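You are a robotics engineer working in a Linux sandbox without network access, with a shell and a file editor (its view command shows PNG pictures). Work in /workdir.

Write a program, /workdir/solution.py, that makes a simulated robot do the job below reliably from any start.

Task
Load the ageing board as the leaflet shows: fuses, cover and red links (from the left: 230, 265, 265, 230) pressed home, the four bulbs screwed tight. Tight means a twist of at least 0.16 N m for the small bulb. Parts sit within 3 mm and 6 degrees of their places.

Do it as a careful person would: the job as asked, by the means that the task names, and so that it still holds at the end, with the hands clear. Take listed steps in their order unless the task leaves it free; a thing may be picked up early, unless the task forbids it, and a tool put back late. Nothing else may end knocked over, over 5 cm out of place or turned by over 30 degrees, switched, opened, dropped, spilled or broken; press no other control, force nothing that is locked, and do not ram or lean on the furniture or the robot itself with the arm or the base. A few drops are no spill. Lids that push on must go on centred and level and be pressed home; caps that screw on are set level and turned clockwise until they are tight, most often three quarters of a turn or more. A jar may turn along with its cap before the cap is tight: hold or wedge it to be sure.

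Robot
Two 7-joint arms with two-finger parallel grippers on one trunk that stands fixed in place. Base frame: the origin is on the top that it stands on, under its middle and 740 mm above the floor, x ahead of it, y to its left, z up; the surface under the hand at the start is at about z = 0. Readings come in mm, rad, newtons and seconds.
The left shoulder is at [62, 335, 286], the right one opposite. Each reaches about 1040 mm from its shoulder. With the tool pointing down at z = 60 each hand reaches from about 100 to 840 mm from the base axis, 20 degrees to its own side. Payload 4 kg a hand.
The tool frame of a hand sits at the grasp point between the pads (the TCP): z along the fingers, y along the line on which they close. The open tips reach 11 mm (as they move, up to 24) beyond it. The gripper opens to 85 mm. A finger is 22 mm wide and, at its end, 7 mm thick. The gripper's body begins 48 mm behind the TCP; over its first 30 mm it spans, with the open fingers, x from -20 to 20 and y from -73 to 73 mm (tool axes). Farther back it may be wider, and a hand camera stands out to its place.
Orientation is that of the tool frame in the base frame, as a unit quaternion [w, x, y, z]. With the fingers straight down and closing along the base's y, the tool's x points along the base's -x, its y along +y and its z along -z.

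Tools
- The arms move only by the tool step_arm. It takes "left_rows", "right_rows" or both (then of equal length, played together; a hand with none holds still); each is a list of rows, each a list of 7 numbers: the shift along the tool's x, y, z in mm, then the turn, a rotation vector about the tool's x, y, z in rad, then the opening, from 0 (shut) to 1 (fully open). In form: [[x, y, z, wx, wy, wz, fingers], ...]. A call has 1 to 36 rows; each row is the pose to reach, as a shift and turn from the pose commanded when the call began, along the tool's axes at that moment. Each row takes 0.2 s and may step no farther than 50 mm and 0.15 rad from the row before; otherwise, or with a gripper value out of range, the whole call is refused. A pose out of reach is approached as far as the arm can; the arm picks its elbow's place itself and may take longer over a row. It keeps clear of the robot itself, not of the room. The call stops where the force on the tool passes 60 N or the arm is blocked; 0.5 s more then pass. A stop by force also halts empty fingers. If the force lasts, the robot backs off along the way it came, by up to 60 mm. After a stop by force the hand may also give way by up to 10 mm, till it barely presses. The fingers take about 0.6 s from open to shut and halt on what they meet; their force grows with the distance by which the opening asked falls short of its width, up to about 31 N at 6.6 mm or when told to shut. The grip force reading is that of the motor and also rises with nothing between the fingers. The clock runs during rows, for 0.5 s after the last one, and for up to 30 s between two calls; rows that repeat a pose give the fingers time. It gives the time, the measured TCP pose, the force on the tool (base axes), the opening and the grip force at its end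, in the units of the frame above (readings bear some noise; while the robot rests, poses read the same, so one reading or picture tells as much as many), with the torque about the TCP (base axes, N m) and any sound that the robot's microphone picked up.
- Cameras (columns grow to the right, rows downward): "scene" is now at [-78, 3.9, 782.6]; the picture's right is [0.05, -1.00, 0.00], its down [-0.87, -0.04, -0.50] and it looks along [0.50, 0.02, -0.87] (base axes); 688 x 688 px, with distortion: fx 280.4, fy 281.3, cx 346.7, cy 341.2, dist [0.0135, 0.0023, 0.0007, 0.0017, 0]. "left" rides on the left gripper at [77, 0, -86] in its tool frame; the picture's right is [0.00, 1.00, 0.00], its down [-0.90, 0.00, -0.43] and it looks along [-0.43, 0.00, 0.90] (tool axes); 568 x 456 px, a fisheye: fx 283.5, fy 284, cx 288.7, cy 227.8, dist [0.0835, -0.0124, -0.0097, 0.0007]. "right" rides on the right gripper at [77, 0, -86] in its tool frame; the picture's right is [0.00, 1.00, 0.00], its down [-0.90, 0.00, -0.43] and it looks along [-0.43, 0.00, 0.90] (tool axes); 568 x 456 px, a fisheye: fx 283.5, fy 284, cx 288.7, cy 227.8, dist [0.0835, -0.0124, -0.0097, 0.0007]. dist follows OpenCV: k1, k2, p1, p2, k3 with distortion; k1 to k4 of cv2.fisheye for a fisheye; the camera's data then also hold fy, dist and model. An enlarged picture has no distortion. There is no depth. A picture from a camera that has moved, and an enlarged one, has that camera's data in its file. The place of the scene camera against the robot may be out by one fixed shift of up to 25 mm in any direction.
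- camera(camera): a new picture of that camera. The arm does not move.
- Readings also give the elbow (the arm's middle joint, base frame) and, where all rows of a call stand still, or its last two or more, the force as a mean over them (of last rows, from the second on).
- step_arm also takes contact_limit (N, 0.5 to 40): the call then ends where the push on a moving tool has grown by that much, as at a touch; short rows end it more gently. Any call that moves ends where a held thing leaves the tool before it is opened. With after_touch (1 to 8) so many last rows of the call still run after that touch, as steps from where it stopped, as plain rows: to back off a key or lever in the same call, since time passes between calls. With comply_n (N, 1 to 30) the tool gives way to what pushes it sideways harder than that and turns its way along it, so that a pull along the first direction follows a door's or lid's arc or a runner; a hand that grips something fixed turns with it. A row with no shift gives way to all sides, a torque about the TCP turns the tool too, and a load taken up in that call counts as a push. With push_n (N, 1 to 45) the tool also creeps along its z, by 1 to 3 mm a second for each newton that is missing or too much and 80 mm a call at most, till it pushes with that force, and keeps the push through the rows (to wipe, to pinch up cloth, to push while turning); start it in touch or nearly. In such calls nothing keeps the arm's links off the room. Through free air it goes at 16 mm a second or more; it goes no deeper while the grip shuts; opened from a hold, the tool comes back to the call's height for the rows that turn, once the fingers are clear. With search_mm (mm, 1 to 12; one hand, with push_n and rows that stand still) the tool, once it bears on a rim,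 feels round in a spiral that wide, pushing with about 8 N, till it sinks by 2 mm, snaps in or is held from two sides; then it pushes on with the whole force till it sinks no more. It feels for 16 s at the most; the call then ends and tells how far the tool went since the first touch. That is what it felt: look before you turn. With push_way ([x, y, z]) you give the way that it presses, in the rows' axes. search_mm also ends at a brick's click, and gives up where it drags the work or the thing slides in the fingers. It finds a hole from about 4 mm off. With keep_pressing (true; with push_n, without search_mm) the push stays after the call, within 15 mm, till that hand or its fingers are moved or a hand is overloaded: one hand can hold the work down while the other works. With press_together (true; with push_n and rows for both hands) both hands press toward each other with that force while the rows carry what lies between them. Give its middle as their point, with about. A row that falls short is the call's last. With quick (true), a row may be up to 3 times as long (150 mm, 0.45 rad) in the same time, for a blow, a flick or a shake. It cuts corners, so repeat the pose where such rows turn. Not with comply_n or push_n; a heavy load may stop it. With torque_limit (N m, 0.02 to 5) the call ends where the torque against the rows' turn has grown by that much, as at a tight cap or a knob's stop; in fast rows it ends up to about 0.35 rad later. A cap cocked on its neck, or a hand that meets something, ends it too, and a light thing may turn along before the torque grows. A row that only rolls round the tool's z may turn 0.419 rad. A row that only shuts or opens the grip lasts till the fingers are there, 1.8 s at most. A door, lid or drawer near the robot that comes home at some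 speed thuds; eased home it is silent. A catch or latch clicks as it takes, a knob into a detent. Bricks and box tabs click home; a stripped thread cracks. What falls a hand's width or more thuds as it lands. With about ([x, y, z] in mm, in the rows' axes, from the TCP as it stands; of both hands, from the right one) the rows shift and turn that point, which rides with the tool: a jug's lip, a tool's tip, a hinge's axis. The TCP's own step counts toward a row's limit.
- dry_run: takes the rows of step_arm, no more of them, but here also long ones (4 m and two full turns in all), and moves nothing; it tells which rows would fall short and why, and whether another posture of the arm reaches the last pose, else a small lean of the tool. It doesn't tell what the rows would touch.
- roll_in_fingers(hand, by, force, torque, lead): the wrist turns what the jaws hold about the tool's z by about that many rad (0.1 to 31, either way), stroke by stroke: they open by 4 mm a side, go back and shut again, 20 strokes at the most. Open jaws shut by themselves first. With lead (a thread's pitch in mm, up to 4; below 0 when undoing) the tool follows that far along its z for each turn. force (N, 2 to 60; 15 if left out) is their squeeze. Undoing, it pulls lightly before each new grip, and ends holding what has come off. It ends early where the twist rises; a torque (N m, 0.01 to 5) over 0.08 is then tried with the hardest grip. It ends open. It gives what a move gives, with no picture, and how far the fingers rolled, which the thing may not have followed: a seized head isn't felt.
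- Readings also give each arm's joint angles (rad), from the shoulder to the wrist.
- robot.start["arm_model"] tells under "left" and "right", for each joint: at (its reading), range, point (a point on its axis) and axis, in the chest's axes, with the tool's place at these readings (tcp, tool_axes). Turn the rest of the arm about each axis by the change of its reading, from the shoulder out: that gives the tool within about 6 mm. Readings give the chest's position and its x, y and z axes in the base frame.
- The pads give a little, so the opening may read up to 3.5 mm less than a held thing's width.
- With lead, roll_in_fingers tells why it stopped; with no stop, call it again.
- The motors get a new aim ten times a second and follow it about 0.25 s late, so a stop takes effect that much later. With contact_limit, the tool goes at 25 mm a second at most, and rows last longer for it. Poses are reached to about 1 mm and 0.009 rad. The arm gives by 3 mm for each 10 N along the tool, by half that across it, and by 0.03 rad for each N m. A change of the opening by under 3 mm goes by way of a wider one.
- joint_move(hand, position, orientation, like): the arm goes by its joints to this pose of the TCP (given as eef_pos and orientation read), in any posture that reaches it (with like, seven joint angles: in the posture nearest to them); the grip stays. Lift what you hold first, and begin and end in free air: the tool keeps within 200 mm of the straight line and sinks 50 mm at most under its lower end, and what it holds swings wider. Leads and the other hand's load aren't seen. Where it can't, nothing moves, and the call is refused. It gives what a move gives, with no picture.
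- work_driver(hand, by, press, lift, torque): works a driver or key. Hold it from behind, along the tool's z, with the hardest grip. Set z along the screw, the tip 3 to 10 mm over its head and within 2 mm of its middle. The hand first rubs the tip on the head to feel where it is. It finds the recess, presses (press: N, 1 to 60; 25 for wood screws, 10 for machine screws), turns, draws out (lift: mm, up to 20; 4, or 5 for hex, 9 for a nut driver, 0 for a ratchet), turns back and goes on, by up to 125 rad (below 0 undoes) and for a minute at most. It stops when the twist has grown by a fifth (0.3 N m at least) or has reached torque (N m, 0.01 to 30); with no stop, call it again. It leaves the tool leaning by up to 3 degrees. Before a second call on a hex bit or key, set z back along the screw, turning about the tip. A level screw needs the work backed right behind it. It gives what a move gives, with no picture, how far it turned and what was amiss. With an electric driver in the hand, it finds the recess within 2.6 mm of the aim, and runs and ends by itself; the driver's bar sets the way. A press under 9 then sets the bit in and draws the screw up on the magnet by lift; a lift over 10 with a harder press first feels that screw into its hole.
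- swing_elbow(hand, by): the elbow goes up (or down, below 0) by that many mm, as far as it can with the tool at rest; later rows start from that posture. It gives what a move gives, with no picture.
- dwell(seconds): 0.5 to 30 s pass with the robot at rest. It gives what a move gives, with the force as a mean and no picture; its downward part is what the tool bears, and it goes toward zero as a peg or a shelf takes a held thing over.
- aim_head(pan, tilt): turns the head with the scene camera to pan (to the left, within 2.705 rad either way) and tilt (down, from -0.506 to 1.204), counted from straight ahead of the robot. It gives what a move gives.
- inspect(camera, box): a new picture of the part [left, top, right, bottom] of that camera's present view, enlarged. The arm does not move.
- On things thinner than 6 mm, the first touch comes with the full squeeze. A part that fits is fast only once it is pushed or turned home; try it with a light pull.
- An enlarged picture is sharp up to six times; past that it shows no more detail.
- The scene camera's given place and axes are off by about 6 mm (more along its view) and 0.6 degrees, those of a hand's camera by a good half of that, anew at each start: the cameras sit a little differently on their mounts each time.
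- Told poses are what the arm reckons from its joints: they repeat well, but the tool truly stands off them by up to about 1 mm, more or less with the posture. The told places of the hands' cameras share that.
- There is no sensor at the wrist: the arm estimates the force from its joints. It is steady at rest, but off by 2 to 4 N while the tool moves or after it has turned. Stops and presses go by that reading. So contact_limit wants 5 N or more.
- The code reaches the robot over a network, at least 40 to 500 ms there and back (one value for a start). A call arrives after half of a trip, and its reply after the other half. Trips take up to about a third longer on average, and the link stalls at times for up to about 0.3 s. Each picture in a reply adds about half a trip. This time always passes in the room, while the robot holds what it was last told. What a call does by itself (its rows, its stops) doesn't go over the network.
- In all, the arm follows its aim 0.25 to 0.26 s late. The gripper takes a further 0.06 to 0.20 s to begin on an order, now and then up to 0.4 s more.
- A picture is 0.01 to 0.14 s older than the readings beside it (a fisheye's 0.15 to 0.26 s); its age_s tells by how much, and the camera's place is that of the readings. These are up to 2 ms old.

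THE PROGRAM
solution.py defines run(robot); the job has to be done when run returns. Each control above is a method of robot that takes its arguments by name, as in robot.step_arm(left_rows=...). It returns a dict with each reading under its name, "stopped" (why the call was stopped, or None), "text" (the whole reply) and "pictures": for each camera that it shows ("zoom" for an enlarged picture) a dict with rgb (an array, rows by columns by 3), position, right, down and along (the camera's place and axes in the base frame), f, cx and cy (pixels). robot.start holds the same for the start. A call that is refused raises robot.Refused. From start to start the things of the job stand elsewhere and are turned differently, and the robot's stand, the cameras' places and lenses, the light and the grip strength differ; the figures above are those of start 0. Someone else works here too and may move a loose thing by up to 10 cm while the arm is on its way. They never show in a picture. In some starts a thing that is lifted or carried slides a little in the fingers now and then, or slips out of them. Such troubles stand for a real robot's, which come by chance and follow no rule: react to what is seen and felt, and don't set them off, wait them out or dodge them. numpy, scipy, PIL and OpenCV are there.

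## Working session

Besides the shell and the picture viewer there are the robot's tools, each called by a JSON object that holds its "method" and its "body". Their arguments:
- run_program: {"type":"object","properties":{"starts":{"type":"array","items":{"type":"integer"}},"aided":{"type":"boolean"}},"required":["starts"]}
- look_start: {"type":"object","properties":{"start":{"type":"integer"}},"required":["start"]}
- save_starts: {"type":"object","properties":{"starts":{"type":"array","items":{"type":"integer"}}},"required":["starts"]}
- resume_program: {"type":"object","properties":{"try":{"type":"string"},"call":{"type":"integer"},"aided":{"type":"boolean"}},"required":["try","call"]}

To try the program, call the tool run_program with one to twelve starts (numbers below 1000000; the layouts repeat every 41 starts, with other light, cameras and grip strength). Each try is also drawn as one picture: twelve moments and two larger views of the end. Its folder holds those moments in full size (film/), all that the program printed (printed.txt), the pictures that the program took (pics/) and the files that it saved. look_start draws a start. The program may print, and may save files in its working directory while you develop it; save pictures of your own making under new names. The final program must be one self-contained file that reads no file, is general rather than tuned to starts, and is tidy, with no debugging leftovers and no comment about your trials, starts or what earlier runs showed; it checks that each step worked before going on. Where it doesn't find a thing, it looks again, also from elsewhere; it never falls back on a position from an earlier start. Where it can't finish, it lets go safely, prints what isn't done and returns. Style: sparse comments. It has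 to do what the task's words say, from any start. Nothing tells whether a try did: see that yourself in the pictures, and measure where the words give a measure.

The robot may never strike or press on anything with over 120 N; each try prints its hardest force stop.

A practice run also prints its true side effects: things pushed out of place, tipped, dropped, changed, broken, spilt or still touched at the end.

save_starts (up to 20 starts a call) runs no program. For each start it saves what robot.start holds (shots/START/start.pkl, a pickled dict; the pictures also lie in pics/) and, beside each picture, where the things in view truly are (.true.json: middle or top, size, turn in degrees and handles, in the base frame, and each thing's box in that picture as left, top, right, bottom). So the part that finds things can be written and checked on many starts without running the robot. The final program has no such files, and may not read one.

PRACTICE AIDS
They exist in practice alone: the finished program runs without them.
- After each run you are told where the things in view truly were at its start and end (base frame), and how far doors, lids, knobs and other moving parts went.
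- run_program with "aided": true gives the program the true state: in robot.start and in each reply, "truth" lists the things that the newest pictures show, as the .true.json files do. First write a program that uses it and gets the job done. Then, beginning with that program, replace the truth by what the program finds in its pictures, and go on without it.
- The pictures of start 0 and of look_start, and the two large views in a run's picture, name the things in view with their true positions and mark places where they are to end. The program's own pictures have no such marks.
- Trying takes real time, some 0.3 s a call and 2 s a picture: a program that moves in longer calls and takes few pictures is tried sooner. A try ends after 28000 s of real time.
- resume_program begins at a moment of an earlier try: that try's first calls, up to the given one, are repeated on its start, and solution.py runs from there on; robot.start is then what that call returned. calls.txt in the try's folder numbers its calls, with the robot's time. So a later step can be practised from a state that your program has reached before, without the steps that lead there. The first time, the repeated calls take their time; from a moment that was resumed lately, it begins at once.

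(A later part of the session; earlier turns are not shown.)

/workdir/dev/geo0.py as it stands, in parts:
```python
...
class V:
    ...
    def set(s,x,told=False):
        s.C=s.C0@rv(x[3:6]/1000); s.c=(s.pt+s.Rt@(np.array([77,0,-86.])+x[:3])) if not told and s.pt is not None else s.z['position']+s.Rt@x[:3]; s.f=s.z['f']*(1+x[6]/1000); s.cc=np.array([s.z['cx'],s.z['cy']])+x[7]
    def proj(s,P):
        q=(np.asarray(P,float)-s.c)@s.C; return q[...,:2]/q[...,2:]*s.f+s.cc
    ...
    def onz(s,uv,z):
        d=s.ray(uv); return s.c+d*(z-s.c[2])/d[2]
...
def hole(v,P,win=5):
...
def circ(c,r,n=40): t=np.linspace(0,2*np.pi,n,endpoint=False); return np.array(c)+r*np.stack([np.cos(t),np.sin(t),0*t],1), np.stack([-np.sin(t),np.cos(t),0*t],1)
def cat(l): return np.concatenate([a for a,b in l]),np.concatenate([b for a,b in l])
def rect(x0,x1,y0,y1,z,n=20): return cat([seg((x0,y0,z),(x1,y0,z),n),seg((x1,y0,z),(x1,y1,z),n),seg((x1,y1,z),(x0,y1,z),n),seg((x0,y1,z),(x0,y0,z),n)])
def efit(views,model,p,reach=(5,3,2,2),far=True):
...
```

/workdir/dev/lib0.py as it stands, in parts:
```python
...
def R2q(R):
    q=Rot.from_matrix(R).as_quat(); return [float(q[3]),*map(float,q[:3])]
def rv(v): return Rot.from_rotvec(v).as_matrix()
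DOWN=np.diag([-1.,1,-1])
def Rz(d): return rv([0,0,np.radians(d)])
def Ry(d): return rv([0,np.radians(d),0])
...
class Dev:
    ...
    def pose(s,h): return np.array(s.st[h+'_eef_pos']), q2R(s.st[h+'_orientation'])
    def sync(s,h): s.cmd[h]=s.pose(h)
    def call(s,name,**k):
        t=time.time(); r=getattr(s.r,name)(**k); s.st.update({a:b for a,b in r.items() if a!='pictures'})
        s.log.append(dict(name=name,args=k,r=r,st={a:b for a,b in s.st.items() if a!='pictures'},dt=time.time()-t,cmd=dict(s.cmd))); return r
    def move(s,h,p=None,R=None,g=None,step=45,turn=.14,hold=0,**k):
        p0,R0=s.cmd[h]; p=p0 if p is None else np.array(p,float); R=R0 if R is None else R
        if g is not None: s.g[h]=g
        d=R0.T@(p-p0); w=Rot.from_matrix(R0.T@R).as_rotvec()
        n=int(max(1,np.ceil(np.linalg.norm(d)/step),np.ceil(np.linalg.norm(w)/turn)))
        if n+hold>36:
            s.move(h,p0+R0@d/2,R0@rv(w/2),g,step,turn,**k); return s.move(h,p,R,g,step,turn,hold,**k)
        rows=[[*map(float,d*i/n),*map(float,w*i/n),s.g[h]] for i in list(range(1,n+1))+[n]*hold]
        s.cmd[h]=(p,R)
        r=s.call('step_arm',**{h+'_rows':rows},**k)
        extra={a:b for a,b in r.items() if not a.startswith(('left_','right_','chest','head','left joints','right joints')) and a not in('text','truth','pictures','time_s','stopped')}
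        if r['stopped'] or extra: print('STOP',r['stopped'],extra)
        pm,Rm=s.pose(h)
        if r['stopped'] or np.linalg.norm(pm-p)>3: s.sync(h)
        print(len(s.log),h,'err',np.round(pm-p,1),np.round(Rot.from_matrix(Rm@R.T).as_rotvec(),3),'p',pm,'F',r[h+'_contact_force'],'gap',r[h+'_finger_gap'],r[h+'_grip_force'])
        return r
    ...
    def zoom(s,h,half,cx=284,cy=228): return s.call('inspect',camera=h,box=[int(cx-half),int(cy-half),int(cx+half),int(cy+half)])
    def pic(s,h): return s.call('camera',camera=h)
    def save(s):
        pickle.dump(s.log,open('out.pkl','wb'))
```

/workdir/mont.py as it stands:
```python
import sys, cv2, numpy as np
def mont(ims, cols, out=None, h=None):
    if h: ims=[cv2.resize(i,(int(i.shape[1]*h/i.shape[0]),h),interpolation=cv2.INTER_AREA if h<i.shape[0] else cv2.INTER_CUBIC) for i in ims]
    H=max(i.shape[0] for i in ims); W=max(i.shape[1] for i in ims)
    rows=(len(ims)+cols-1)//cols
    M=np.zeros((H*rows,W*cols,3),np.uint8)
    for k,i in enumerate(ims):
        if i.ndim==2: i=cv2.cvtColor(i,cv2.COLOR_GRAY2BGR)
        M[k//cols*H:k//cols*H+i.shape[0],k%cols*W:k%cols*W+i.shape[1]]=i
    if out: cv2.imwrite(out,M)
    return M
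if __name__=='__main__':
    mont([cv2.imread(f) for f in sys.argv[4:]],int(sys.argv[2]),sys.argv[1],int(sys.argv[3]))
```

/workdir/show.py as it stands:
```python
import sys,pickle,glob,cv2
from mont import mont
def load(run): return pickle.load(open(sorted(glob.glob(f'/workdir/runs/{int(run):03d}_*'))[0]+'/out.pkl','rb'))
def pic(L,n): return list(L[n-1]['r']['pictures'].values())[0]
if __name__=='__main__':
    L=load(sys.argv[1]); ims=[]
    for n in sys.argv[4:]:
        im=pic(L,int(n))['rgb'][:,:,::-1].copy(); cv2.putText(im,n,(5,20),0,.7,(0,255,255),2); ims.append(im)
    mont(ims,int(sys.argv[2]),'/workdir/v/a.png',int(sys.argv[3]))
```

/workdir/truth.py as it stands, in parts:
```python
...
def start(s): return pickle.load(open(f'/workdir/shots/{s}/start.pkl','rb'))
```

```bash
cd /workdir
cat >> dev/lib0.py <<'E'
def wrap(a): return (a+np.pi)%(2*np.pi)-np.pi
def polar(h,p,R):
    B=np.array([60,330 if h=='left' else -330,0]); W=p-309.5*R[:,2]-B; az=np.arctan2(W[1],W[0])
    Q=rv([0,0,-az])@R; z=Q[:,2]; ax=np.cross([0,0,-1],z); t=ax/max(np.linalg.norm(ax),1e-9)*np.arccos(np.clip(-z[2],-1,1))
    Y=rv(-t)@Q; return np.array([az,np.hypot(W[0],W[1]),p[2],t[0],t[1],np.arctan2(Y[1,0],Y[0,0])])
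def unpolar(h,c):
    B=np.array([60,330 if h=='left' else -330,0]); R=rv([0,0,c[0]])@rv([c[3],c[4],0])@rv([0,0,c[5]+np.pi])@DOWN
    p=B+[c[1]*np.cos(c[0]),c[1]*np.sin(c[0]),0]+309.5*R[:,2]; p[2]=c[2]; return p,R
def follow(s,h,poses,hold=0,quiet=False,**k):
    poses=poses+[poses[-1]]*hold
    while poses:
        part,poses=poses[:36],poses[36:]; p0,R0=s.cmd[h]
        rows=[[*map(float,R0.T@(p-p0)),*map(float,Rot.from_matrix(R0.T@R).as_rotvec()),s.g[h]] for p,R in part]
        r=s.call('step_arm',**{h+'_rows':rows},**k); p,R=s.cmd[h]=part[-1]
        extra={a:b for a,b in r.items() if not a.startswith(('left_','right_','chest','head','left joints','right joints')) and a not in('text','truth','pictures','time_s','stopped')}
        if r['stopped'] or extra: print('STOP',r['stopped'],extra)
        pm,Rm=s.pose(h)
        if r['stopped'] or np.linalg.norm(pm-p)>3: s.sync(h); break
    if not quiet: print(len(s.log),h[0],'pol',np.round(polar(h,pm,Rm),2).tolist(),'q',r[h+'_joint angles'],'ez',r[h+'_elbow'][2])
def travel(s,h,p,R,**k):
    a=polar(h,*s.cmd[h]); b=polar(h,np.array(p,float),R); j7=s.st[h+'_joint angles'][6]*(-1 if h=='left' else 1)
    a[5]=j7+wrap(a[5]-j7)
    for n in range(1,200):
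        P=[unpolar(h,a+(b-a)*i/n) for i in range(n+1)]
        if all(np.linalg.norm(u[0]-v[0])<48 and Rot.from_matrix(u[1].T@v[1]).magnitude()<.145 for u,v in zip(P,P[1:])): break
    follow(s,h,P[1:],hold=1,**k)
def view(d,h,target,dist,yaw,tilt,half):
    R=Rz(yaw)@Ry(-(tilt-15.5))@DOWN
    al=R@np.array([-np.sin(np.radians(15.5)),0,np.cos(np.radians(15.5))]); c=np.array(target)-al*dist
    travel(d,h,c-R@np.array([77,0,-86.]),R)
    d.zoom(h,half,287,178)
E
cat dev/lib0.py > solution.py; cat >> solution.py <<'E'
def run(robot):
    d=Dev(robot)
    try:
        travel(d,'right',[100,-750,300],Rz(-240)@DOWN)
        for t,dist,yaw,tilt,half in [((270,20,40),350,30,15,125),((270,20,40),280,90,25,125),((270,20,40),280,170,25,125),((270,20,40),300,230,10,125),
          ((290,250,30),260,170,25,110),((290,250,30),260,100,25,110),((290,250,30),260,250,25,110),((378,361,43),220,-90,60,80),((272,410,23),220,180,15,80),((461,439,20),330,-90,10,140),((461,439,20),330,-90,55,140),((330,439,20),200,-90,55,70),((461,439,30),190,-100,50,50),((461,439,30),190,180,20,50),((600,439,15),190,-135,35,60),((330,439,15),190,180,15,60)]:
            view(d,'left',t,dist,yaw,tilt,half)
        travel(d,'left',[300,650,300],Rz(200)@DOWN)
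        for t,dist,yaw,tilt,half in [((440,-280,15),260,180,15,50),((440,-280,15),170,180,20,50),((440,-280,15),170,-120,55,50),((440,-280,15),170,120,45,50),((325,-259,11),150,180,15,50),((400,-110,15),180,-100,45,70)]:
            view(d,'right',t,dist,yaw,tilt,half)
        c=robot.start['pictures']['scene']; p=np.array([250,-20,400.])
        ray=p+[0,-60,0]-c['position']; ray/=np.linalg.norm(ray); z=np.cross(ray,[0,0,-1]); z/=np.linalg.norm(z)
        for x,gs in ((ray,(1,.55,.25,0)),(np.cross(z,ray),(0,))):
            R=np.array([x,np.cross(z,x),z]).T
            d.call('joint_move',hand='right',position=list(p),orientation=R2q(R)); d.sync('right')
            q=p-z*60-c['position']; u=c['cx']+c['f']*(q@c['right'])/(q@c['along']); v=c['cy']+c['f']*(q@c['down'])/(q@c['along'])
            for g in gs:
                d.move('right',g=g,hold=2); d.zoom('scene',66,u,v)
    finally: d.save()
E
```

```text
(no output)
```

{"method": "run_program", "body": {"starts": [2,43]}}

```text
start 2: the program crashed; ended at 82 s after 47 calls; force stops 0; side effects: none; picture: runs/006_start2/film.png
truly, at the start (base frame, mm): cartridge fuse middle [288.0, -156.0, 10.0], turned 5.0 degrees; cartridge fuse middle [325.0, -259.0, 11.0], turned -6.0 degrees; cartridge fuse middle [427.0, -132.0, 5.0], turned -128.0 degrees; cartridge fuse middle [433.0, -293.0, 5.0], turned 131.0 degrees; red link plug middle [149.0, -222.0, 19.0], turned 15.0 degrees; red link plug middle [444.0, -271.0, 19.0], turned -30.0 degrees; red link plug middle [414.0, 17.0, 19.0], turned 47.0 degrees; red link plug middle [133.0, -149.0, 19.0], turned -173.0 degrees; small bulb middle [272.0, 410.0, 23.0], turned 180.0 degrees; small bulb middle [62.0, 138.0, 43.0], turned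 -2.0 degrees; small bulb middle [378.0, 361.0, 43.0], turned -21.0 degrees; small bulb middle [332.0, 260.0, 49.0], turned 60.0 degrees; clear fuse cover middle [461.0, 439.0, 20.0], turned -1.0 degrees; ageing leaflet middle [605.0, -41.0, 133.0], turned -94.0 degrees
truly, at the end (base frame, mm): cartridge fuse middle [288.0, -156.0, 10.0], turned 5.0 degrees; cartridge fuse middle [325.0, -259.0, 11.0], turned -6.0 degrees; cartridge fuse middle [427.0, -132.0, 5.0], turned -128.0 degrees; cartridge fuse middle [433.0, -293.0, 5.0], turned 131.0 degrees; red link plug middle [149.0, -222.0, 19.0], turned 15.0 degrees; red link plug middle [444.0, -271.0, 19.0], turned -30.0 degrees; red link plug middle [414.0, 17.0, 19.0], turned 47.0 degrees; red link plug middle [133.0, -149.0, 19.0], turned -173.0 degrees; small bulb middle [272.0, 410.0, 23.0], turned 180.0 degrees; small bulb middle [62.0, 138.0, 43.0], turned -2.0 degrees; small bulb middle [378.0, 361.0, 43.0], turned -21.0 degrees; small bulb middle [332.0, 260.0, 49.0], turned 60.0 degrees; clear fuse cover middle [461.0, 439.0, 20.0], turned -1.0 degrees; ageing leaflet middle [605.0, -41.0, 133.0], turned -94.0 degrees; red tape gun middle [423.0, 802.0, 29.0], turned 5.0 degrees
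072, -0.77, 2.428, 0.072, 0.654, 0.33] ez 706.2
20 l pol [0.17, 406.13, 252.2, 0.1, -0.02, 1.41] q [-0.562, 0.337, -0.529, 1.691, 0.288, 1.162, -1.63] ez 683.8
22 l pol [0.86, 612.67, 191.3, -0.45, 0.52, 0.71] q [-1.108, 0.955, -0.586, 1.086, -0.07, 1.635, -0.923] ez 531.9
24 l pol [0.92, 445.99, 117.3, -0.42, 0.55, 0.65] q [-1.319, 0.784, -0.611, 1.829, -0.073, 1.131, -0.77] ez 587.0
26 l pol [0.62, 539.91, 124.4, -0.42, 0.43, 0.77] q [-0.962, 0.892, -0.62, 1.463, -0.009, 1.272, -0.942] ez 553.0
28 l pol [0.26, 421.34, 128.6, 0.02, 0.07, -0.26] q [-0.824, 0.656, -0.848, 1.838, 0.578, 1.004, -0.288] ez 622.1
30 l pol [0.29, 646.77, 114.8, -0.16, 0.3, 0.5] q [-0.515, 1.07, -0.611, 0.92, 0.319, 1.539, -0.733] ez 491.0
32 l pol [0.43, 264.47, 112.0, -0.01, -0.01, -0.43] q [-1.161, 0.41, -0.925, 2.337, 0.572, 0.621, -0.201] ez 674.0
34 l pol [0.93, 400.46, 299.6, -0.0, 0.0, -0.58] q [-1.63, 0.386, -0.991, 1.59, 0.328, 1.346, 0.253] ez 678.0
35 r pol [0.13, 372.07, 179.3, 0.0, -0.01, -0.13] q [-0.278, 0.361, -0.531, 1.93, 0.23, 0.902, -0.368] ez 681.0
37 r pol [0.13, 380.85, 94.7, 0.01, 0.08, -0.14] q [-0.197, 0.536, -0.449, 2.016, 0.316, 0.738, -0.452] ez 649.0
39 r pol [0.46, 548.53, 94.7, -0.38, 0.58, 0.59] q [0.185, 0.953, -0.497, 1.452, 0.654, 1.557, 0.154] ez 532.0
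41 r pol [-0.19, 470.17, 98.3, 0.38, 0.34, -0.85] q [-0.4, 0.724, -0.312, 1.745, -0.229, 1.033, -0.766] ez 602.0
43 r pol [0.31, 237.58, 68.9, -0.0, -0.01, -0.31] q [0.103, 0.377, -0.253, 2.485, 0.328, 0.3, -0.653] ez 677.9
45 r pol [0.81, 536.19, 104.8, -0.28, 0.43, 0.58] q [0.511, 0.867, -0.527, 1.484, 0.6, 1.433, 0.166] ez 560.9
Traceback (most recent call last):
  File "solution.py", line 90, in run
    d.call('joint_move',hand='right',position=list(p),orientation=R2q(R)); d.sync('right')
    ~~~~~~^^^^^^^^^^^^^^^^^^^^^^^^^^^^^^^^^^^^^^^^^^^^^^^^^^^^^^^^^^^^^^^
  File "solution.py", line 18, in call
    t=time.time(); r=getattr(s.r,name)(**k); s.st.update({a:b for a,b in r.items() if a!='pictures'})
                     ~~~~~~~~~~~~~~~~~^^^^^
Refused: it found no way there; nothing moved

start 43: the program crashed; ended at 74 s after 47 calls; force stops 0; side effects: none; picture: runs/006_start43/film.png
truly, at the start (base frame, mm): cartridge fuse middle [288.0, -157.0, 10.0], turned 5.0 degrees; cartridge fuse middle [324.0, -260.0, 11.0], turned -6.0 degrees; cartridge fuse middle [427.0, -132.0, 5.0], turned -128.0 degrees; cartridge fuse middle [433.0, -293.0, 5.0], turned 131.0 degrees; red link plug middle [149.0, -222.0, 19.0], turned 15.0 degrees; red link plug middle [444.0, -271.0, 19.0], turned -30.0 degrees; red link plug middle [414.0, 16.0, 19.0], turned 47.0 degrees; red link plug middle [133.0, -149.0, 19.0], turned -173.0 degrees; small bulb middle [273.0, 410.0, 23.0], turned 180.0 degrees; small bulb middle [62.0, 138.0, 43.0], turned -2.0 degrees; small bulb middle [378.0, 361.0, 43.0], turned -21.0 degrees; small bulb middle [332.0, 260.0, 49.0], turned 60.0 degrees; clear fuse cover middle [461.0, 438.0, 20.0], turned -1.0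 degrees; ageing leaflet middle [605.0, -42.0, 133.0], turned -94.0 degrees
truly, at the end (base frame, mm): cartridge fuse middle [288.0, -157.0, 10.0], turned 5.0 degrees; cartridge fuse middle [324.0, -260.0, 11.0], turned -6.0 degrees; cartridge fuse middle [427.0, -132.0, 5.0], turned -128.0 degrees; cartridge fuse middle [433.0, -293.0, 5.0], turned 131.0 degrees; red link plug middle [149.0, -222.0, 19.0], turned 15.0 degrees; red link plug middle [444.0, -271.0, 19.0], turned -30.0 degrees; red link plug middle [414.0, 16.0, 19.0], turned 47.0 degrees; red link plug middle [133.0, -149.0, 19.0], turned -173.0 degrees; small bulb middle [273.0, 410.0, 23.0], turned 180.0 degrees; small bulb middle [62.0, 138.0, 43.0], turned -2.0 degrees; small bulb middle [378.0, 361.0, 43.0], turned -21.0 degrees; small bulb middle [332.0, 260.0, 49.0], turned 60.0 degrees; clear fuse cover middle [461.0, 438.0, 20.0], turned -1.0 degrees; ageing leaflet middle [605.0, -42.0, 133.0], turned -94.0 degrees; red tape gun middle [424.0, 802.0, 29.0], turned 5.0 degrees
0.089, -0.937, 2.429, 0.108, 0.651, 0.284] ez 705.0
20 l pol [0.17, 406.44, 252.3, 0.1, -0.02, 1.41] q [-0.616, 0.353, -0.607, 1.688, 0.323, 1.176, -1.66] ez 682.0
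22 l pol [0.86, 609.94, 193.0, -0.46, 0.51, 0.72] q [-1.133, 0.963, -0.649, 1.093, -0.031, 1.627, -0.958] ez 529.1
24 l pol [0.92, 444.93, 118.2, -0.42, 0.55, 0.65] q [-1.37, 0.81, -0.696, 1.833, -0.017, 1.124, -0.838] ez 578.9
26 l pol [0.63, 537.87, 125.1, -0.42, 0.43, 0.77] q [-0.998, 0.908, -0.682, 1.468, 0.037, 1.269, -0.984] ez 548.0
28 l pol [0.26, 421.54, 129.5, 0.02, 0.08, -0.26] q [-0.855, 0.679, -0.909, 1.836, 0.623, 1.031, -0.332] ez 615.9
30 l pol [0.3, 646.42, 115.6, -0.16, 0.3, 0.49] q [-0.531, 1.079, -0.654, 0.918, 0.353, 1.548, -0.744] ez 488.2
32 l pol [0.43, 261.51, 112.2, -0.0, -0.01, -0.43] q [-1.21, 0.436, -1.0, 2.342, 0.637, 0.641, -0.274] ez 669.0
34 l pol [0.93, 398.41, 300.6, -0.0, -0.0, -0.58] q [-1.696, 0.435, -1.127, 1.59, 0.4, 1.368, 0.176] ez 670.0
35 r pol [0.13, 372.55, 178.7, 0.0, -0.0, -0.13] q [0.065, 0.314, -0.082, 1.939, 0.033, 0.885, -0.162] ez 686.1
37 r pol [0.13, 383.73, 94.6, 0.01, 0.08, -0.13] q [0.077, 0.492, -0.072, 2.019, 0.04, 0.712, -0.175] ez 657.0
39 r pol [0.46, 546.38, 94.8, -0.38, 0.57, 0.59] q [0.356, 0.888, -0.18, 1.47, 0.473, 1.445, 0.314] ez 551.9
41 r pol [-0.19, 470.29, 98.0, 0.39, 0.34, -0.85] q [-0.161, 0.693, 0.056, 1.756, -0.463, 1.103, -0.541] ez 609.1
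43 r pol [0.3, 234.83, 69.0, 0.0, -0.01, -0.3] q [0.29, 0.356, -0.003, 2.501, -0.002, 0.272, -0.295] ez 679.8
45 r pol [0.81, 534.31, 104.7, -0.28, 0.43, 0.59] q [0.681, 0.805, -0.215, 1.496, 0.414, 1.34, 0.333] ez 578.0
Traceback (most recent call last):
  File "solution.py", line 90, in run
    d.call('joint_move',hand='right',position=list(p),orientation=R2q(R)); d.sync('right')
    ~~~~~~^^^^^^^^^^^^^^^^^^^^^^^^^^^^^^^^^^^^^^^^^^^^^^^^^^^^^^^^^^^^^^^
  File "solution.py", line 18, in call
    t=time.time(); r=getattr(s.r,name)(**k); s.st.update({a:b for a,b in r.items() if a!='pictures'})
                     ~~~~~~~~~~~~~~~~~^^^^^
Refused: it found no way there; nothing moved
```

```bash
cd /workdir/runs; ls; cat $(ls -d *start2 | tail -1)/printed.txt | cut -c1-250 | head -26
```

```text
004_start2
005_start2
006_start2
006_start43
1 r pol [-1.48, 423.23, 299.0, -0.0, 0.0, 0.43] q [-1.478, 0.286, 0.002, 1.545, 0.0, 1.314, 0.435] ez 689.3
2 l pol [-1.01, 375.15, 290.8, -0.01, 0.0, -1.61] q [0.496, 0.237, -0.635, 1.693, 0.14, 1.262, 1.457] ez 696.1
4 l pol [-1.08, 442.98, 221.4, 0.08, 0.15, -0.49] q [0.81, 0.435, -0.379, 1.641, 0.232, 1.258, 0.307] ez 667.9
6 l pol [-0.84, 433.59, 221.5, -0.1, 0.13, 0.67] q [0.768, 0.386, -0.099, 1.681, -0.073, 1.204, -0.66] ez 675.9
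8 l pol [-1.09, 389.67, 242.4, 0.09, 0.04, 1.96] q [1.155, 0.26, 0.089, 1.778, 0.072, 1.138, -1.972] ez 691.9
10 l pol [-0.29, 313.75, 193.5, -0.02, 0.16, 0.12] q [-0.37, 0.258, -0.791, 2.075, 0.159, 1.049, -0.333] ez 694.0
12 l pol [-0.55, 285.91, 193.5, 0.12, 0.11, -0.85] q [-0.368, 0.26, -1.084, 2.143, 0.387, 1.042, 0.457] ez 693.9
14 l pol [-0.05, 253.87, 193.5, -0.16, 0.04, 1.27] q [-0.485, 0.066, -0.555, 2.236, -0.164, 0.897, -1.187] ez 706.1
16 l pol [0.79, 453.12, 145.4, -0.55, 0.55, 0.78] q [-1.087, 0.728, -0.443, 1.803, -0.318, 1.199, -0.703] ez 602.1
18 l pol [0.41, 206.67, 148.9, -0.01, -0.01, -0.41] q [-1.154, 0.072, -0.77, 2.428, 0.072, 0.654, 0.33] ez 706.2
20 l pol [0.17, 406.13, 252.2, 0.1, -0.02, 1.41] q [-0.562, 0.337, -0.529, 1.691, 0.288, 1.162, -1.63] ez 683.8
22 l pol [0.86, 612.67, 191.3, -0.45, 0.52, 0.71] q [-1.108, 0.955, -0.586, 1.086, -0.07, 1.635, -0.923] ez 531.9
24 l pol [0.92, 445.99, 117.3, -0.42, 0.55, 0.65] q [-1.319, 0.784, -0.611, 1.829, -0.073, 1.131, -0.77] ez 587.0
26 l pol [0.62, 539.91, 124.4, -0.42, 0.43, 0.77] q [-0.962, 0.892, -0.62, 1.463, -0.009, 1.272, -0.942] ez 553.0
28 l pol [0.26, 421.34, 128.6, 0.02, 0.07, -0.26] q [-0.824, 0.656, -0.848, 1.838, 0.578, 1.004, -0.288] ez 622.1
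30 l pol [0.29, 646.77, 114.8, -0.16, 0.3, 0.5] q [-0.515, 1.07, -0.611, 0.92, 0.319, 1.539, -0.733] ez 491.0
32 l pol [0.43, 264.47, 112.0, -0.01, -0.01, -0.43] q [-1.161, 0.41, -0.925, 2.337, 0.572, 0.621, -0.201] ez 674.0
34 l pol [0.93, 400.46, 299.6, -0.0, 0.0, -0.58] q [-1.63, 0.386, -0.991, 1.59, 0.328, 1.346, 0.253] ez 678.0
35 r pol [0.13, 372.07, 179.3, 0.0, -0.01, -0.13] q [-0.278, 0.361, -0.531, 1.93, 0.23, 0.902, -0.368] ez 681.0
37 r pol [0.13, 380.85, 94.7, 0.01, 0.08, -0.14] q [-0.197, 0.536, -0.449, 2.016, 0.316, 0.738, -0.452] ez 649.0
39 r pol [0.46, 548.53, 94.7, -0.38, 0.58, 0.59] q [0.185, 0.953, -0.497, 1.452, 0.654, 1.557, 0.154] ez 532.0
41 r pol [-0.19, 470.17, 98.3, 0.38, 0.34, -0.85] q [-0.4, 0.724, -0.312, 1.745, -0.229, 1.033, -0.766] ez 602.0
43 r pol [0.31, 237.58, 68.9, -0.0, -0.01, -0.31] q [0.103, 0.377, -0.253, 2.485, 0.328, 0.3, -0.653] ez 677.9
45 r pol [0.81, 536.19, 104.8, -0.28, 0.43, 0.58] q [0.511, 0.867, -0.527, 1.484, 0.6, 1.433, 0.166] ez 560.9
Traceback (most recent call last):
```

```bash
cd /workdir && python3 show.py 6 4 480 17 19 23 25 27 29 40 42; python3 -c "
from show import *
L=load(6); print(sum(e['dt'] for e in L if e['name']=='inspect'),sum(e['dt'] for e in L if e['name']!='inspect'))"
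```

```text
29.444913625717163 47.98915719985962
```

View /workdir/v/a.png

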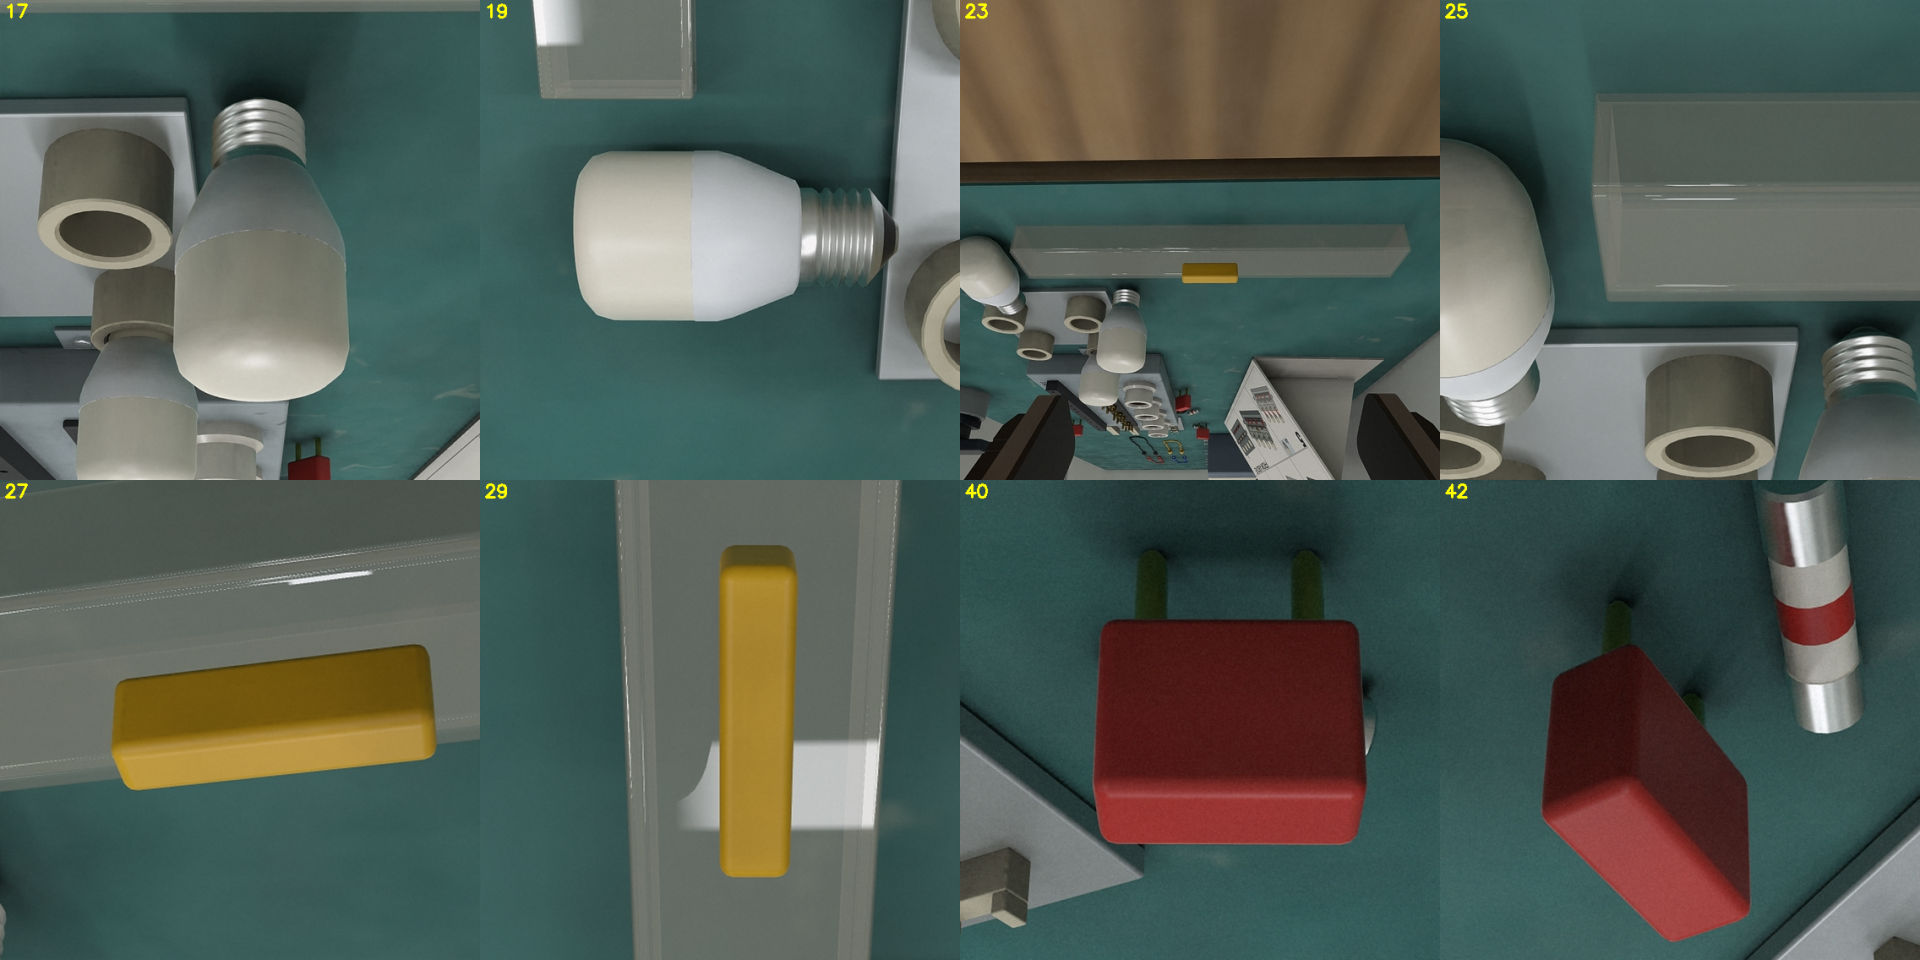

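```bash
cd /workdir/dev && cat > m6.py <<'E'
from geo0 import *
from scipy.spatial import ConvexHull
L=load(6); W={n:V(L,n) for n in range(3,35,2)}; WR={n:V(L,n) for n in range(36,47,2)}
for v in WR.values(): v.set(np.array([-2.48,-2.61,1.31,-8.02,-7.16,0.34,-0.51,0]),1)
def holes(p): 
    c,s=np.cos(p[3]/1000),np.sin(p[3]/1000)
    t=np.array([(k-1.5)*80+j*19 for k in range(4) for j in(-1,0,1)])
    return np.stack([p[0]-s*t,p[1]+c*t,0*t+p[2]],1)
p=np.array([235.6,19.5,46.3,0]);x=np.zeros(8)
for told in (1,1,1):
    obs=[(v,i,hole(v,P,6.5)) for v in list(W.values())[:4] for i,P in enumerate(holes(p))]; obs=[o for o in obs if o[2] is not None]
    def res(y):
        for v in W.values(): v.set(y[4:],told)
        H=holes(y[:4]); return np.concatenate([v.proj(H[i])-o[0] for v,i,o in obs]+[y[10:]*10])
    r=least_squares(res,np.r_[p,x],loss='soft_l1',f_scale=.5); p,x=r.x[:4],r.x[4:]
print(len(obs),p,x,np.median(abs(r.fun)))
O=np.array([p[0]+58,p[1],0])
vs=[W[n] for n in (11,13,15)]
r=efit(vs,lambda p:rect(*p,n=40),[228,352,240,360,6],reach=(10,5,3,2));print('plate',r,r[0][:4]-O[[0,0,1,1]])
S=lambda p:cat([circ((p[0]+a,p[1]+b,p[2]),p[3]) for a,b in((-42,40),(42,40),(-42,-40))])
print('cup outer',efit(vs+[W[17],W[25]],S,[290,300,30,18.5],reach=(7,5,3,2)),O); print('cup inner',efit(vs+[W[17],W[25]],S,[290,300,30,14.5],far=False))
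def contour(v,kind,P):
    I=v.rgb.astype(np.float32); c=(I[...,0]-I[...,1])/(I[...,0]+I[...,1]+10) if kind=='r' else (I[...,0]-I[...,2])/(I[...,0]+I[...,2]+10)
    c=cv2.resize(c,None,fx=3,fy=3); cs,_=cv2.findContours((c>(.15 if kind=='r' else .3)).astype(np.uint8),0,1); u=v.proj(P)*3
    c=max(cs,key=lambda c:cv2.pointPolygonTest(c,tuple(map(float,u)),True)); return (c[::6,0]+.5)/3-.5
def boxfit(vs,kind,p):
    rays=[(v.c,np.array([v.ray(u) for u in contour(v,kind,p[:3])])) for v in vs]
    def res(p):
        out=[];R=Rz(p[3])
        for c,d in rays:
            t=np.linalg.norm(p[:3]-c)+np.linspace(-35,35,281); q=abs((c+d[:,None]*t[:,None]-p[:3])@R)-(p[4:7]/2-p[7])
            out.append((np.linalg.norm(np.maximum(q,0),axis=2)+np.minimum(q.max(2),0)).min(1)-p[7])
        return np.concatenate(out)
    r=least_squares(res,p,loss='soft_l1',f_scale=.1); return r.x,np.median(abs(r.fun))
print('link',boxfit([WR[n] for n in (36,38,40,42)],'r',np.array([444,-271,26,-30,30,13,24,1.5])))
print('handle',boxfit([W[n] for n in (21,23,27,29)],'y',np.array([461,439,33,-1,44,10,14,1.5])))
v=W[19]; k=568/480
print('bulb',[ (v.onz(((a-480)*k,b*k),22.5)[:2]-[272,410]).round(1).tolist() for a,b in [(573,236),(575,205),(580,175),(592,159),(612,151),(692,151),(719,150),(760,163),(799,180),(803,189),(872,188),(884,205),(897,224),(898,236),(692,321),(799,293)]])
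v=WR[44]; I=v.rgb.astype(float); u=v.proj([325,-259,11.1]+np.arange(-21,21.1,1)[:,None]*(Rz(-6)@[1,0,0])); print('fuse',[ (int(I[int(b),int(a),0]),int(I[int(b),int(a),2])) for a,b in u])
print('pins',[WR[40].onz(((a-960)*k,(b-480)*k),1) for a,b in[(1153,556),(1307,556)]],WR[40].onz(((1137-960)*k,(600-480)*k),8)-WR[40].onz(((1167-960)*k,(600-480)*k),8))
print('cover',[(W[19].onz(((a-480)*k,b*k),26)).round(1) for a,b in[(541,97),(692,97)]], [W[29].onz(((a-480)*k,(b-480)*k),0).round(1) for a,b in[(636,560),(651,560),(860,560),(877,560)]])
E
python3 m6.py
```

```text
45 [237.42  19.89  47.25   1.94] [-2.72 -2.    3.88 -7.75 -9.91  4.88  0.   -0.  ] 0.062429536353491244
plate (array([231.37, 351.33, 240.37, 354.84,  19.03]), 122, 0.27) [-64.05  55.9  220.48 334.95]
cup outer (array([290.37, 300.16,  30.39,  19.51]), 195, 0.42) [295.42  19.89   0.  ]
cup inner (array([290.66, 300.38,  30.03,  14.36]), 161, 0.5)
link (array([ 442.59, -271.18,   25.69,  -30.03,   29.83,   12.76,   23.89,    1.8 ]), np.float64(0.0689245931118807))
handle (array([462.07, 438.68,  33.68,  -0.49,  43.79,   9.88,  14.09,   2.27]), np.float64(0.03032497649277266))
bulb [[1.9, 45.1], [10.2, 43.8], [18.0, 41.8], [22.0, 38.3], [24.0, 33.0], [23.8, 12.3], [24.0, 5.3], [20.7, -5.3], [16.3, -15.6], [13.9, -16.7], [14.0, -34.9], [9.6, -38.4], [4.4, -42.3], [1.2, -42.8], [-22.8, 13.5], [-14.7, -16.6]]
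fuse [(106, 106), (109, 113), (103, 106), (105, 106), (106, 109), (106, 111), (111, 114), (101, 103), (113, 117), (156, 149), (153, 146), (156, 148), (160, 154), (152, 145), (160, 153), (168, 158), (130, 51), (130, 49), (132, 52), (131, 51), (126, 47), (128, 51), (157, 148), (158, 150), (163, 152), (155, 150), (158, 149), (157, 150), (160, 159), (194, 200), (202, 205), (192, 197), (195, 200), (203, 207), (191, 198), (201, 207), (205, 212), (211, 215), (117, 122), (131, 139), (112, 118), (139, 147), (133, 145)]
pins [array([ 435.34, -265.27,    1.  ]), array([ 451.7 , -274.69,    1.  ])] [-3.13  1.8   0.  ]
cover [array([309.5, 459.1,  26. ]), array([309.2, 421.8,  26. ])] [array([475. , 456.7,   0. ]), array([475. , 454.4,   0. ]), array([474.8, 422.1,   0. ]), array([474.7, 419.5,   0. ])]
```

```bash
cd /workdir
cat dev/lib0.py > solution.py; cat >> solution.py <<'E'
def tr(d,name,p):
    T=[t for t in d.st.get('truth',[]) if name in t['name']]
    if T: t=min(T,key=lambda t:np.linalg.norm(np.array(t['centre'][:2])-p[:2])); print('   truth',t['centre'],t['yaw'],t['tilt'],{k:v for k,v in t.items() if k not in('name','centre','yaw','tilt','size','foot_top_z','box')} or '')
def go(d,h,p,R): travel(d,h,p,R,quiet=True)
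def pick(d,h,p,R,g):
    d.g[h]=g; go(d,h,[p[0],p[1],150],R); d.move(h,np.array(p)+[0,0,25],hold=1); d.pic(h); d.move(h,p,contact_limit=8); d.move(h,g=0); d.move(h,[p[0],p[1],150],step=25)
def run(robot):
    d=Dev(robot)
    try:
        h='right'; R=Rz(-90)@DOWN
        go(d,'left',[300,650,300],Rz(200)@DOWN); go(d,h,[400,-200,320],Rz(-128)@DOWN)
        for p,yaw,y in (((427,-132,25.4),-128,-100.2),((325,-259,31.4),174,-20.2)):
            pick(d,h,p,Rz(yaw)@DOWN,.2)
            t=np.array([294.9,y,65.4]); go(d,h,t+[0,0,85],R); d.move(h,t+[0,0,20],hold=1); d.zoom(h,110,287,290); tr(d,'fuse',t)
            d.move(h,t,step=2,contact_limit=6); tr(d,'fuse',t)
            if y>-50: d.move(h,hold=6,push_n=20); tr(d,'fuse',t); d.sync(h)
            d.zoom(h,60,287,290); d.move(h,g=.2); d.move(h,t+[0,0,25],hold=1); d.zoom(h,60,287,260); tr(d,'fuse',t)
            d.move(h,g=0); d.move(h,t,step=2,contact_limit=6); tr(d,'fuse',t)
            for f in (10,20,30): d.move(h,hold=5,push_n=f); tr(d,'fuse',t); d.sync(h)
            d.move(h,t+[0,0,85])
        pick(d,h,(443.9,-270.9,44),Rz(150)@DOWN,.3)
        t=np.array([236.9,139.8+9.5,76]); go(d,h,t+[0,0,75],R); d.move(h,t+[0,0,24],hold=1); d.zoom(h,110,287,290); tr(d,'link',t)
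        d.move(h,t-[0,0,3],step=2,contact_limit=6); tr(d,'link',t)
        d.move(h,hold=5,push_n=20,search_mm=3); tr(d,'link',t); d.sync(h)
        d.move(h,g=.3); d.move(h,t+[0,0,40]); d.move(h,g=0); d.move(h,t,step=2,contact_limit=6); d.move(h,hold=5,push_n=35); tr(d,'link',t); d.sync(h); d.move(h,t+[0,0,85])
        go(d,h,[330,-200,150],Rz(90)@Ry(-45)@DOWN)
        h='left'; R=Rz(90)@DOWN
        pick(d,h,(461.2,438.5,52),Rz(179.5)@DOWN,.3)
        t=np.array([294.6,19.7,82]); go(d,h,t+[0,0,90],R); d.move(h,t+[0,0,30],hold=1); d.pic(h); d.pic('right'); tr(d,'cover',t)
        d.move(h,t-[0,0,3],step=2,contact_limit=6); tr(d,'cover',t)
        d.move(h,hold=5,push_n=20,search_mm=3); tr(d,'cover',t); d.sync(h)
        d.move(h,g=.3); d.move(h,t+[0,0,30]); d.move(h,g=0); d.move(h,t,step=2,contact_limit=6); d.move(h,hold=5,push_n=35); tr(d,'cover',t); d.sync(h); d.move(h,t+[0,0,85])
        pick(d,h,(332,260,72),Rz(160)@DOWN,.75)
        t=np.array([356.6,139.7,127]); go(d,h,t+[0,0,20],Rz(160)@DOWN); d.pic(h); d.zoom('right',100,287,228); tr(d,'bulb',t)
        d.move(h,t-[0,0,30],step=3,contact_limit=6); tr(d,'bulb',t)
        for k in range(2):
            r=d.call('roll_in_fingers',hand=h,by=25,force=20,torque=.25,lead=3.6); print([l for l in r['text'].split('\n') if not l.startswith(('right','chest','head'))]); tr(d,'bulb',t)
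    finally: d.save()
E
sed -i "s/print(len(s.log),h,'err',np.round(pm-p,1),np.round(Rot.from_matrix(Rm@R.T).as_rotvec(),3),'p',pm,/if k or g==0: print(len(s.log),k,'p',pm.tolist(),/" solution.py dev/lib0.py
```

```text
(no output)
```

{"method": "run_program", "body": {"starts": [2], "aided": true}}

```text
start 2: the program ran to its end; ended at 254 s after 91 calls; force stops 0; side effects: none; picture: runs/007_start2/film.png
truly, at the start (base frame, mm): cartridge fuse middle [288.0, -156.0, 10.0], turned 5.0 degrees; cartridge fuse middle [325.0, -259.0, 11.0], turned -6.0 degrees; cartridge fuse middle [427.0, -132.0, 5.0], turned -128.0 degrees; cartridge fuse middle [433.0, -293.0, 5.0], turned 131.0 degrees; red link plug middle [149.0, -222.0, 19.0], turned 15.0 degrees; red link plug middle [444.0, -271.0, 19.0], turned -30.0 degrees; red link plug middle [414.0, 17.0, 19.0], turned 47.0 degrees; red link plug middle [133.0, -149.0, 19.0], turned -173.0 degrees; small bulb middle [272.0, 410.0, 23.0], turned 180.0 degrees; small bulb middle [62.0, 138.0, 43.0], turned -2.0 degrees; small bulb middle [378.0, 361.0, 43.0], turned -21.0 degrees; small bulb middle [332.0, 260.0, 49.0], turned 60.0 degrees; clear fuse cover middle [461.0, 439.0, 20.0], turned -1.0 degrees; ageing leaflet middle [605.0, -41.0, 133.0], turned -94.0 degrees
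truly, at the end (base frame, mm): cartridge fuse middle [288.0, -156.0, 10.0], turned 5.0 degrees; cartridge fuse middle [295.0, -19.0, 46.0], turned 90.0 degrees; cartridge fuse middle [295.0, -100.0, 46.0], turned -90.0 degrees; cartridge fuse middle [433.0, -293.0, 5.0], turned 131.0 degrees; red link plug middle [149.0, -222.0, 19.0], turned 15.0 degrees; red link plug middle [237.0, 150.0, 52.0], turned 90.0 degrees; red link plug middle [414.0, 17.0, 19.0], turned 47.0 degrees; red link plug middle [133.0, -149.0, 19.0], turned -173.0 degrees; small bulb middle [272.0, 410.0, 23.0], turned 180.0 degrees; small bulb middle [62.0, 138.0, 43.0], turned -2.0 degrees; small bulb middle [378.0, 361.0, 43.0], turned -21.0 degrees; small bulb middle [357.0, 140.0, 81.0], turned -119.0 degrees; clear fuse cover middle [295.0, 20.0, 52.0], turned -90.0 degrees; ageing leaflet middle [609.0, -45.0, 133.0], turned -95.0 degrees; yellow lead middle [345.0, -581.0, 3.0]
t sank and bears again, or is held from two sides; the commanded pose is now the measured one'}
73 {'push_n': 20, 'search_mm': 3} p [295.2, 19.8, 84.2] F [-1.4, 0.9, 0.8] gap 9.9 31.4
   truth [295.0, 20.0, 52.0] -90.0 0 
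76 {} p [294.5, 19.6, 112.1] F [-0.9, 0.5, -0.1] gap 0.0 24.6
STOP stopped in row 10 (left hand): the force on the tool changed by as much as was asked; the commanded pose now lies on the row's line, as far along as the tool got {'stopped in row 10 (left hand)': "the force on the tool changed by as much as was asked; the commanded pose now lies on the row's line, as far along as the tool got"}
77 {'contact_limit': 6} p [295.0, 19.2, 96.0] F [-0.9, -1.1, 1.3] gap 0.0 24.3
78 {'push_n': 35} p [295.0, 19.1, 95.9] F [-4.9, 6.7, 33.8] gap 0.0 22.2
   truth [295.0, 20.0, 52.0] -90.0 0 
83 {'contact_limit': 8} p [331.3, 259.3, 73.1] F [-0.2, -0.7, 0.1] gap 64.0 0.0
84 {} p [331.5, 259.3, 73.3] F [-0.3, -0.1, 0.4] gap 44.0 31.3
   truth [357.0, 139.0, 123.0] 59.0 1 
STOP stopped in row 13 (left hand): the force on the tool changed by as much as was asked; the commanded pose now lies on the row's line, as far along as the tool got {'stopped in row 13 (left hand)': "the force on the tool changed by as much as was asked; the commanded pose now lies on the row's line, as far along as the tool got"}
89 {'contact_limit': 6} p [356.6, 140.1, 114.2] F [-2.1, 0.9, 0.5] gap 44.0 31.3
   truth [357.0, 140.0, 90.0] 59.0 0 
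['time_s: 241.9', 'left_eef_pos: [357.2, 139.7, 105.5]', 'left_orientation: [0.004, -0.388, 0.921, 0.008]', 'left_contact_force: [-0.9, 1.5, -0.5]', 'left_mean force: [-1.31, 1.09, -0.71]', 'left_torque: [-0.06, -0.24, 0.0]', 'left_finger_gap: 65.7', 'left_grip_force: 0.1', 'left_joint angles: [0.079, 0.525, -0.684, 2.079, 0.524, 0.723, 1.237]', 'left_elbow: [267.9, 320.1, 651.8]', 'fingers rolled: 15.184', 'strokes: 7', 'stopped: the twist at the wrist rose to the torque asked for']
   truth [357.0, 140.0, 81.0] -114.0 0 
['time_s: 254.0', 'left_eef_pos: [357.2, 139.8, 105.5]', 'left_orientation: [0.005, -0.352, 0.936, 0.007]', 'left_contact_force: [1.1, -0.4, -0.4]', 'left_mean force: [0.99, -0.1, -0.91]', 'left_torque: [0.04, 0.08, -0.01]', 'left_finger_gap: 66.4', 'left_grip_force: 0.1', 'left_joint angles: [0.065, 0.531, -0.705, 2.08, 0.543, 0.724, 1.297]', 'left_elbow: [269.0, 323.2, 651.0]', 'fingers rolled: 0.035', 'strokes: 2', 'stopped: the twist at the wrist rose to the torque asked for']
   truth [357.0, 140.0, 81.0] -119.0 0
```

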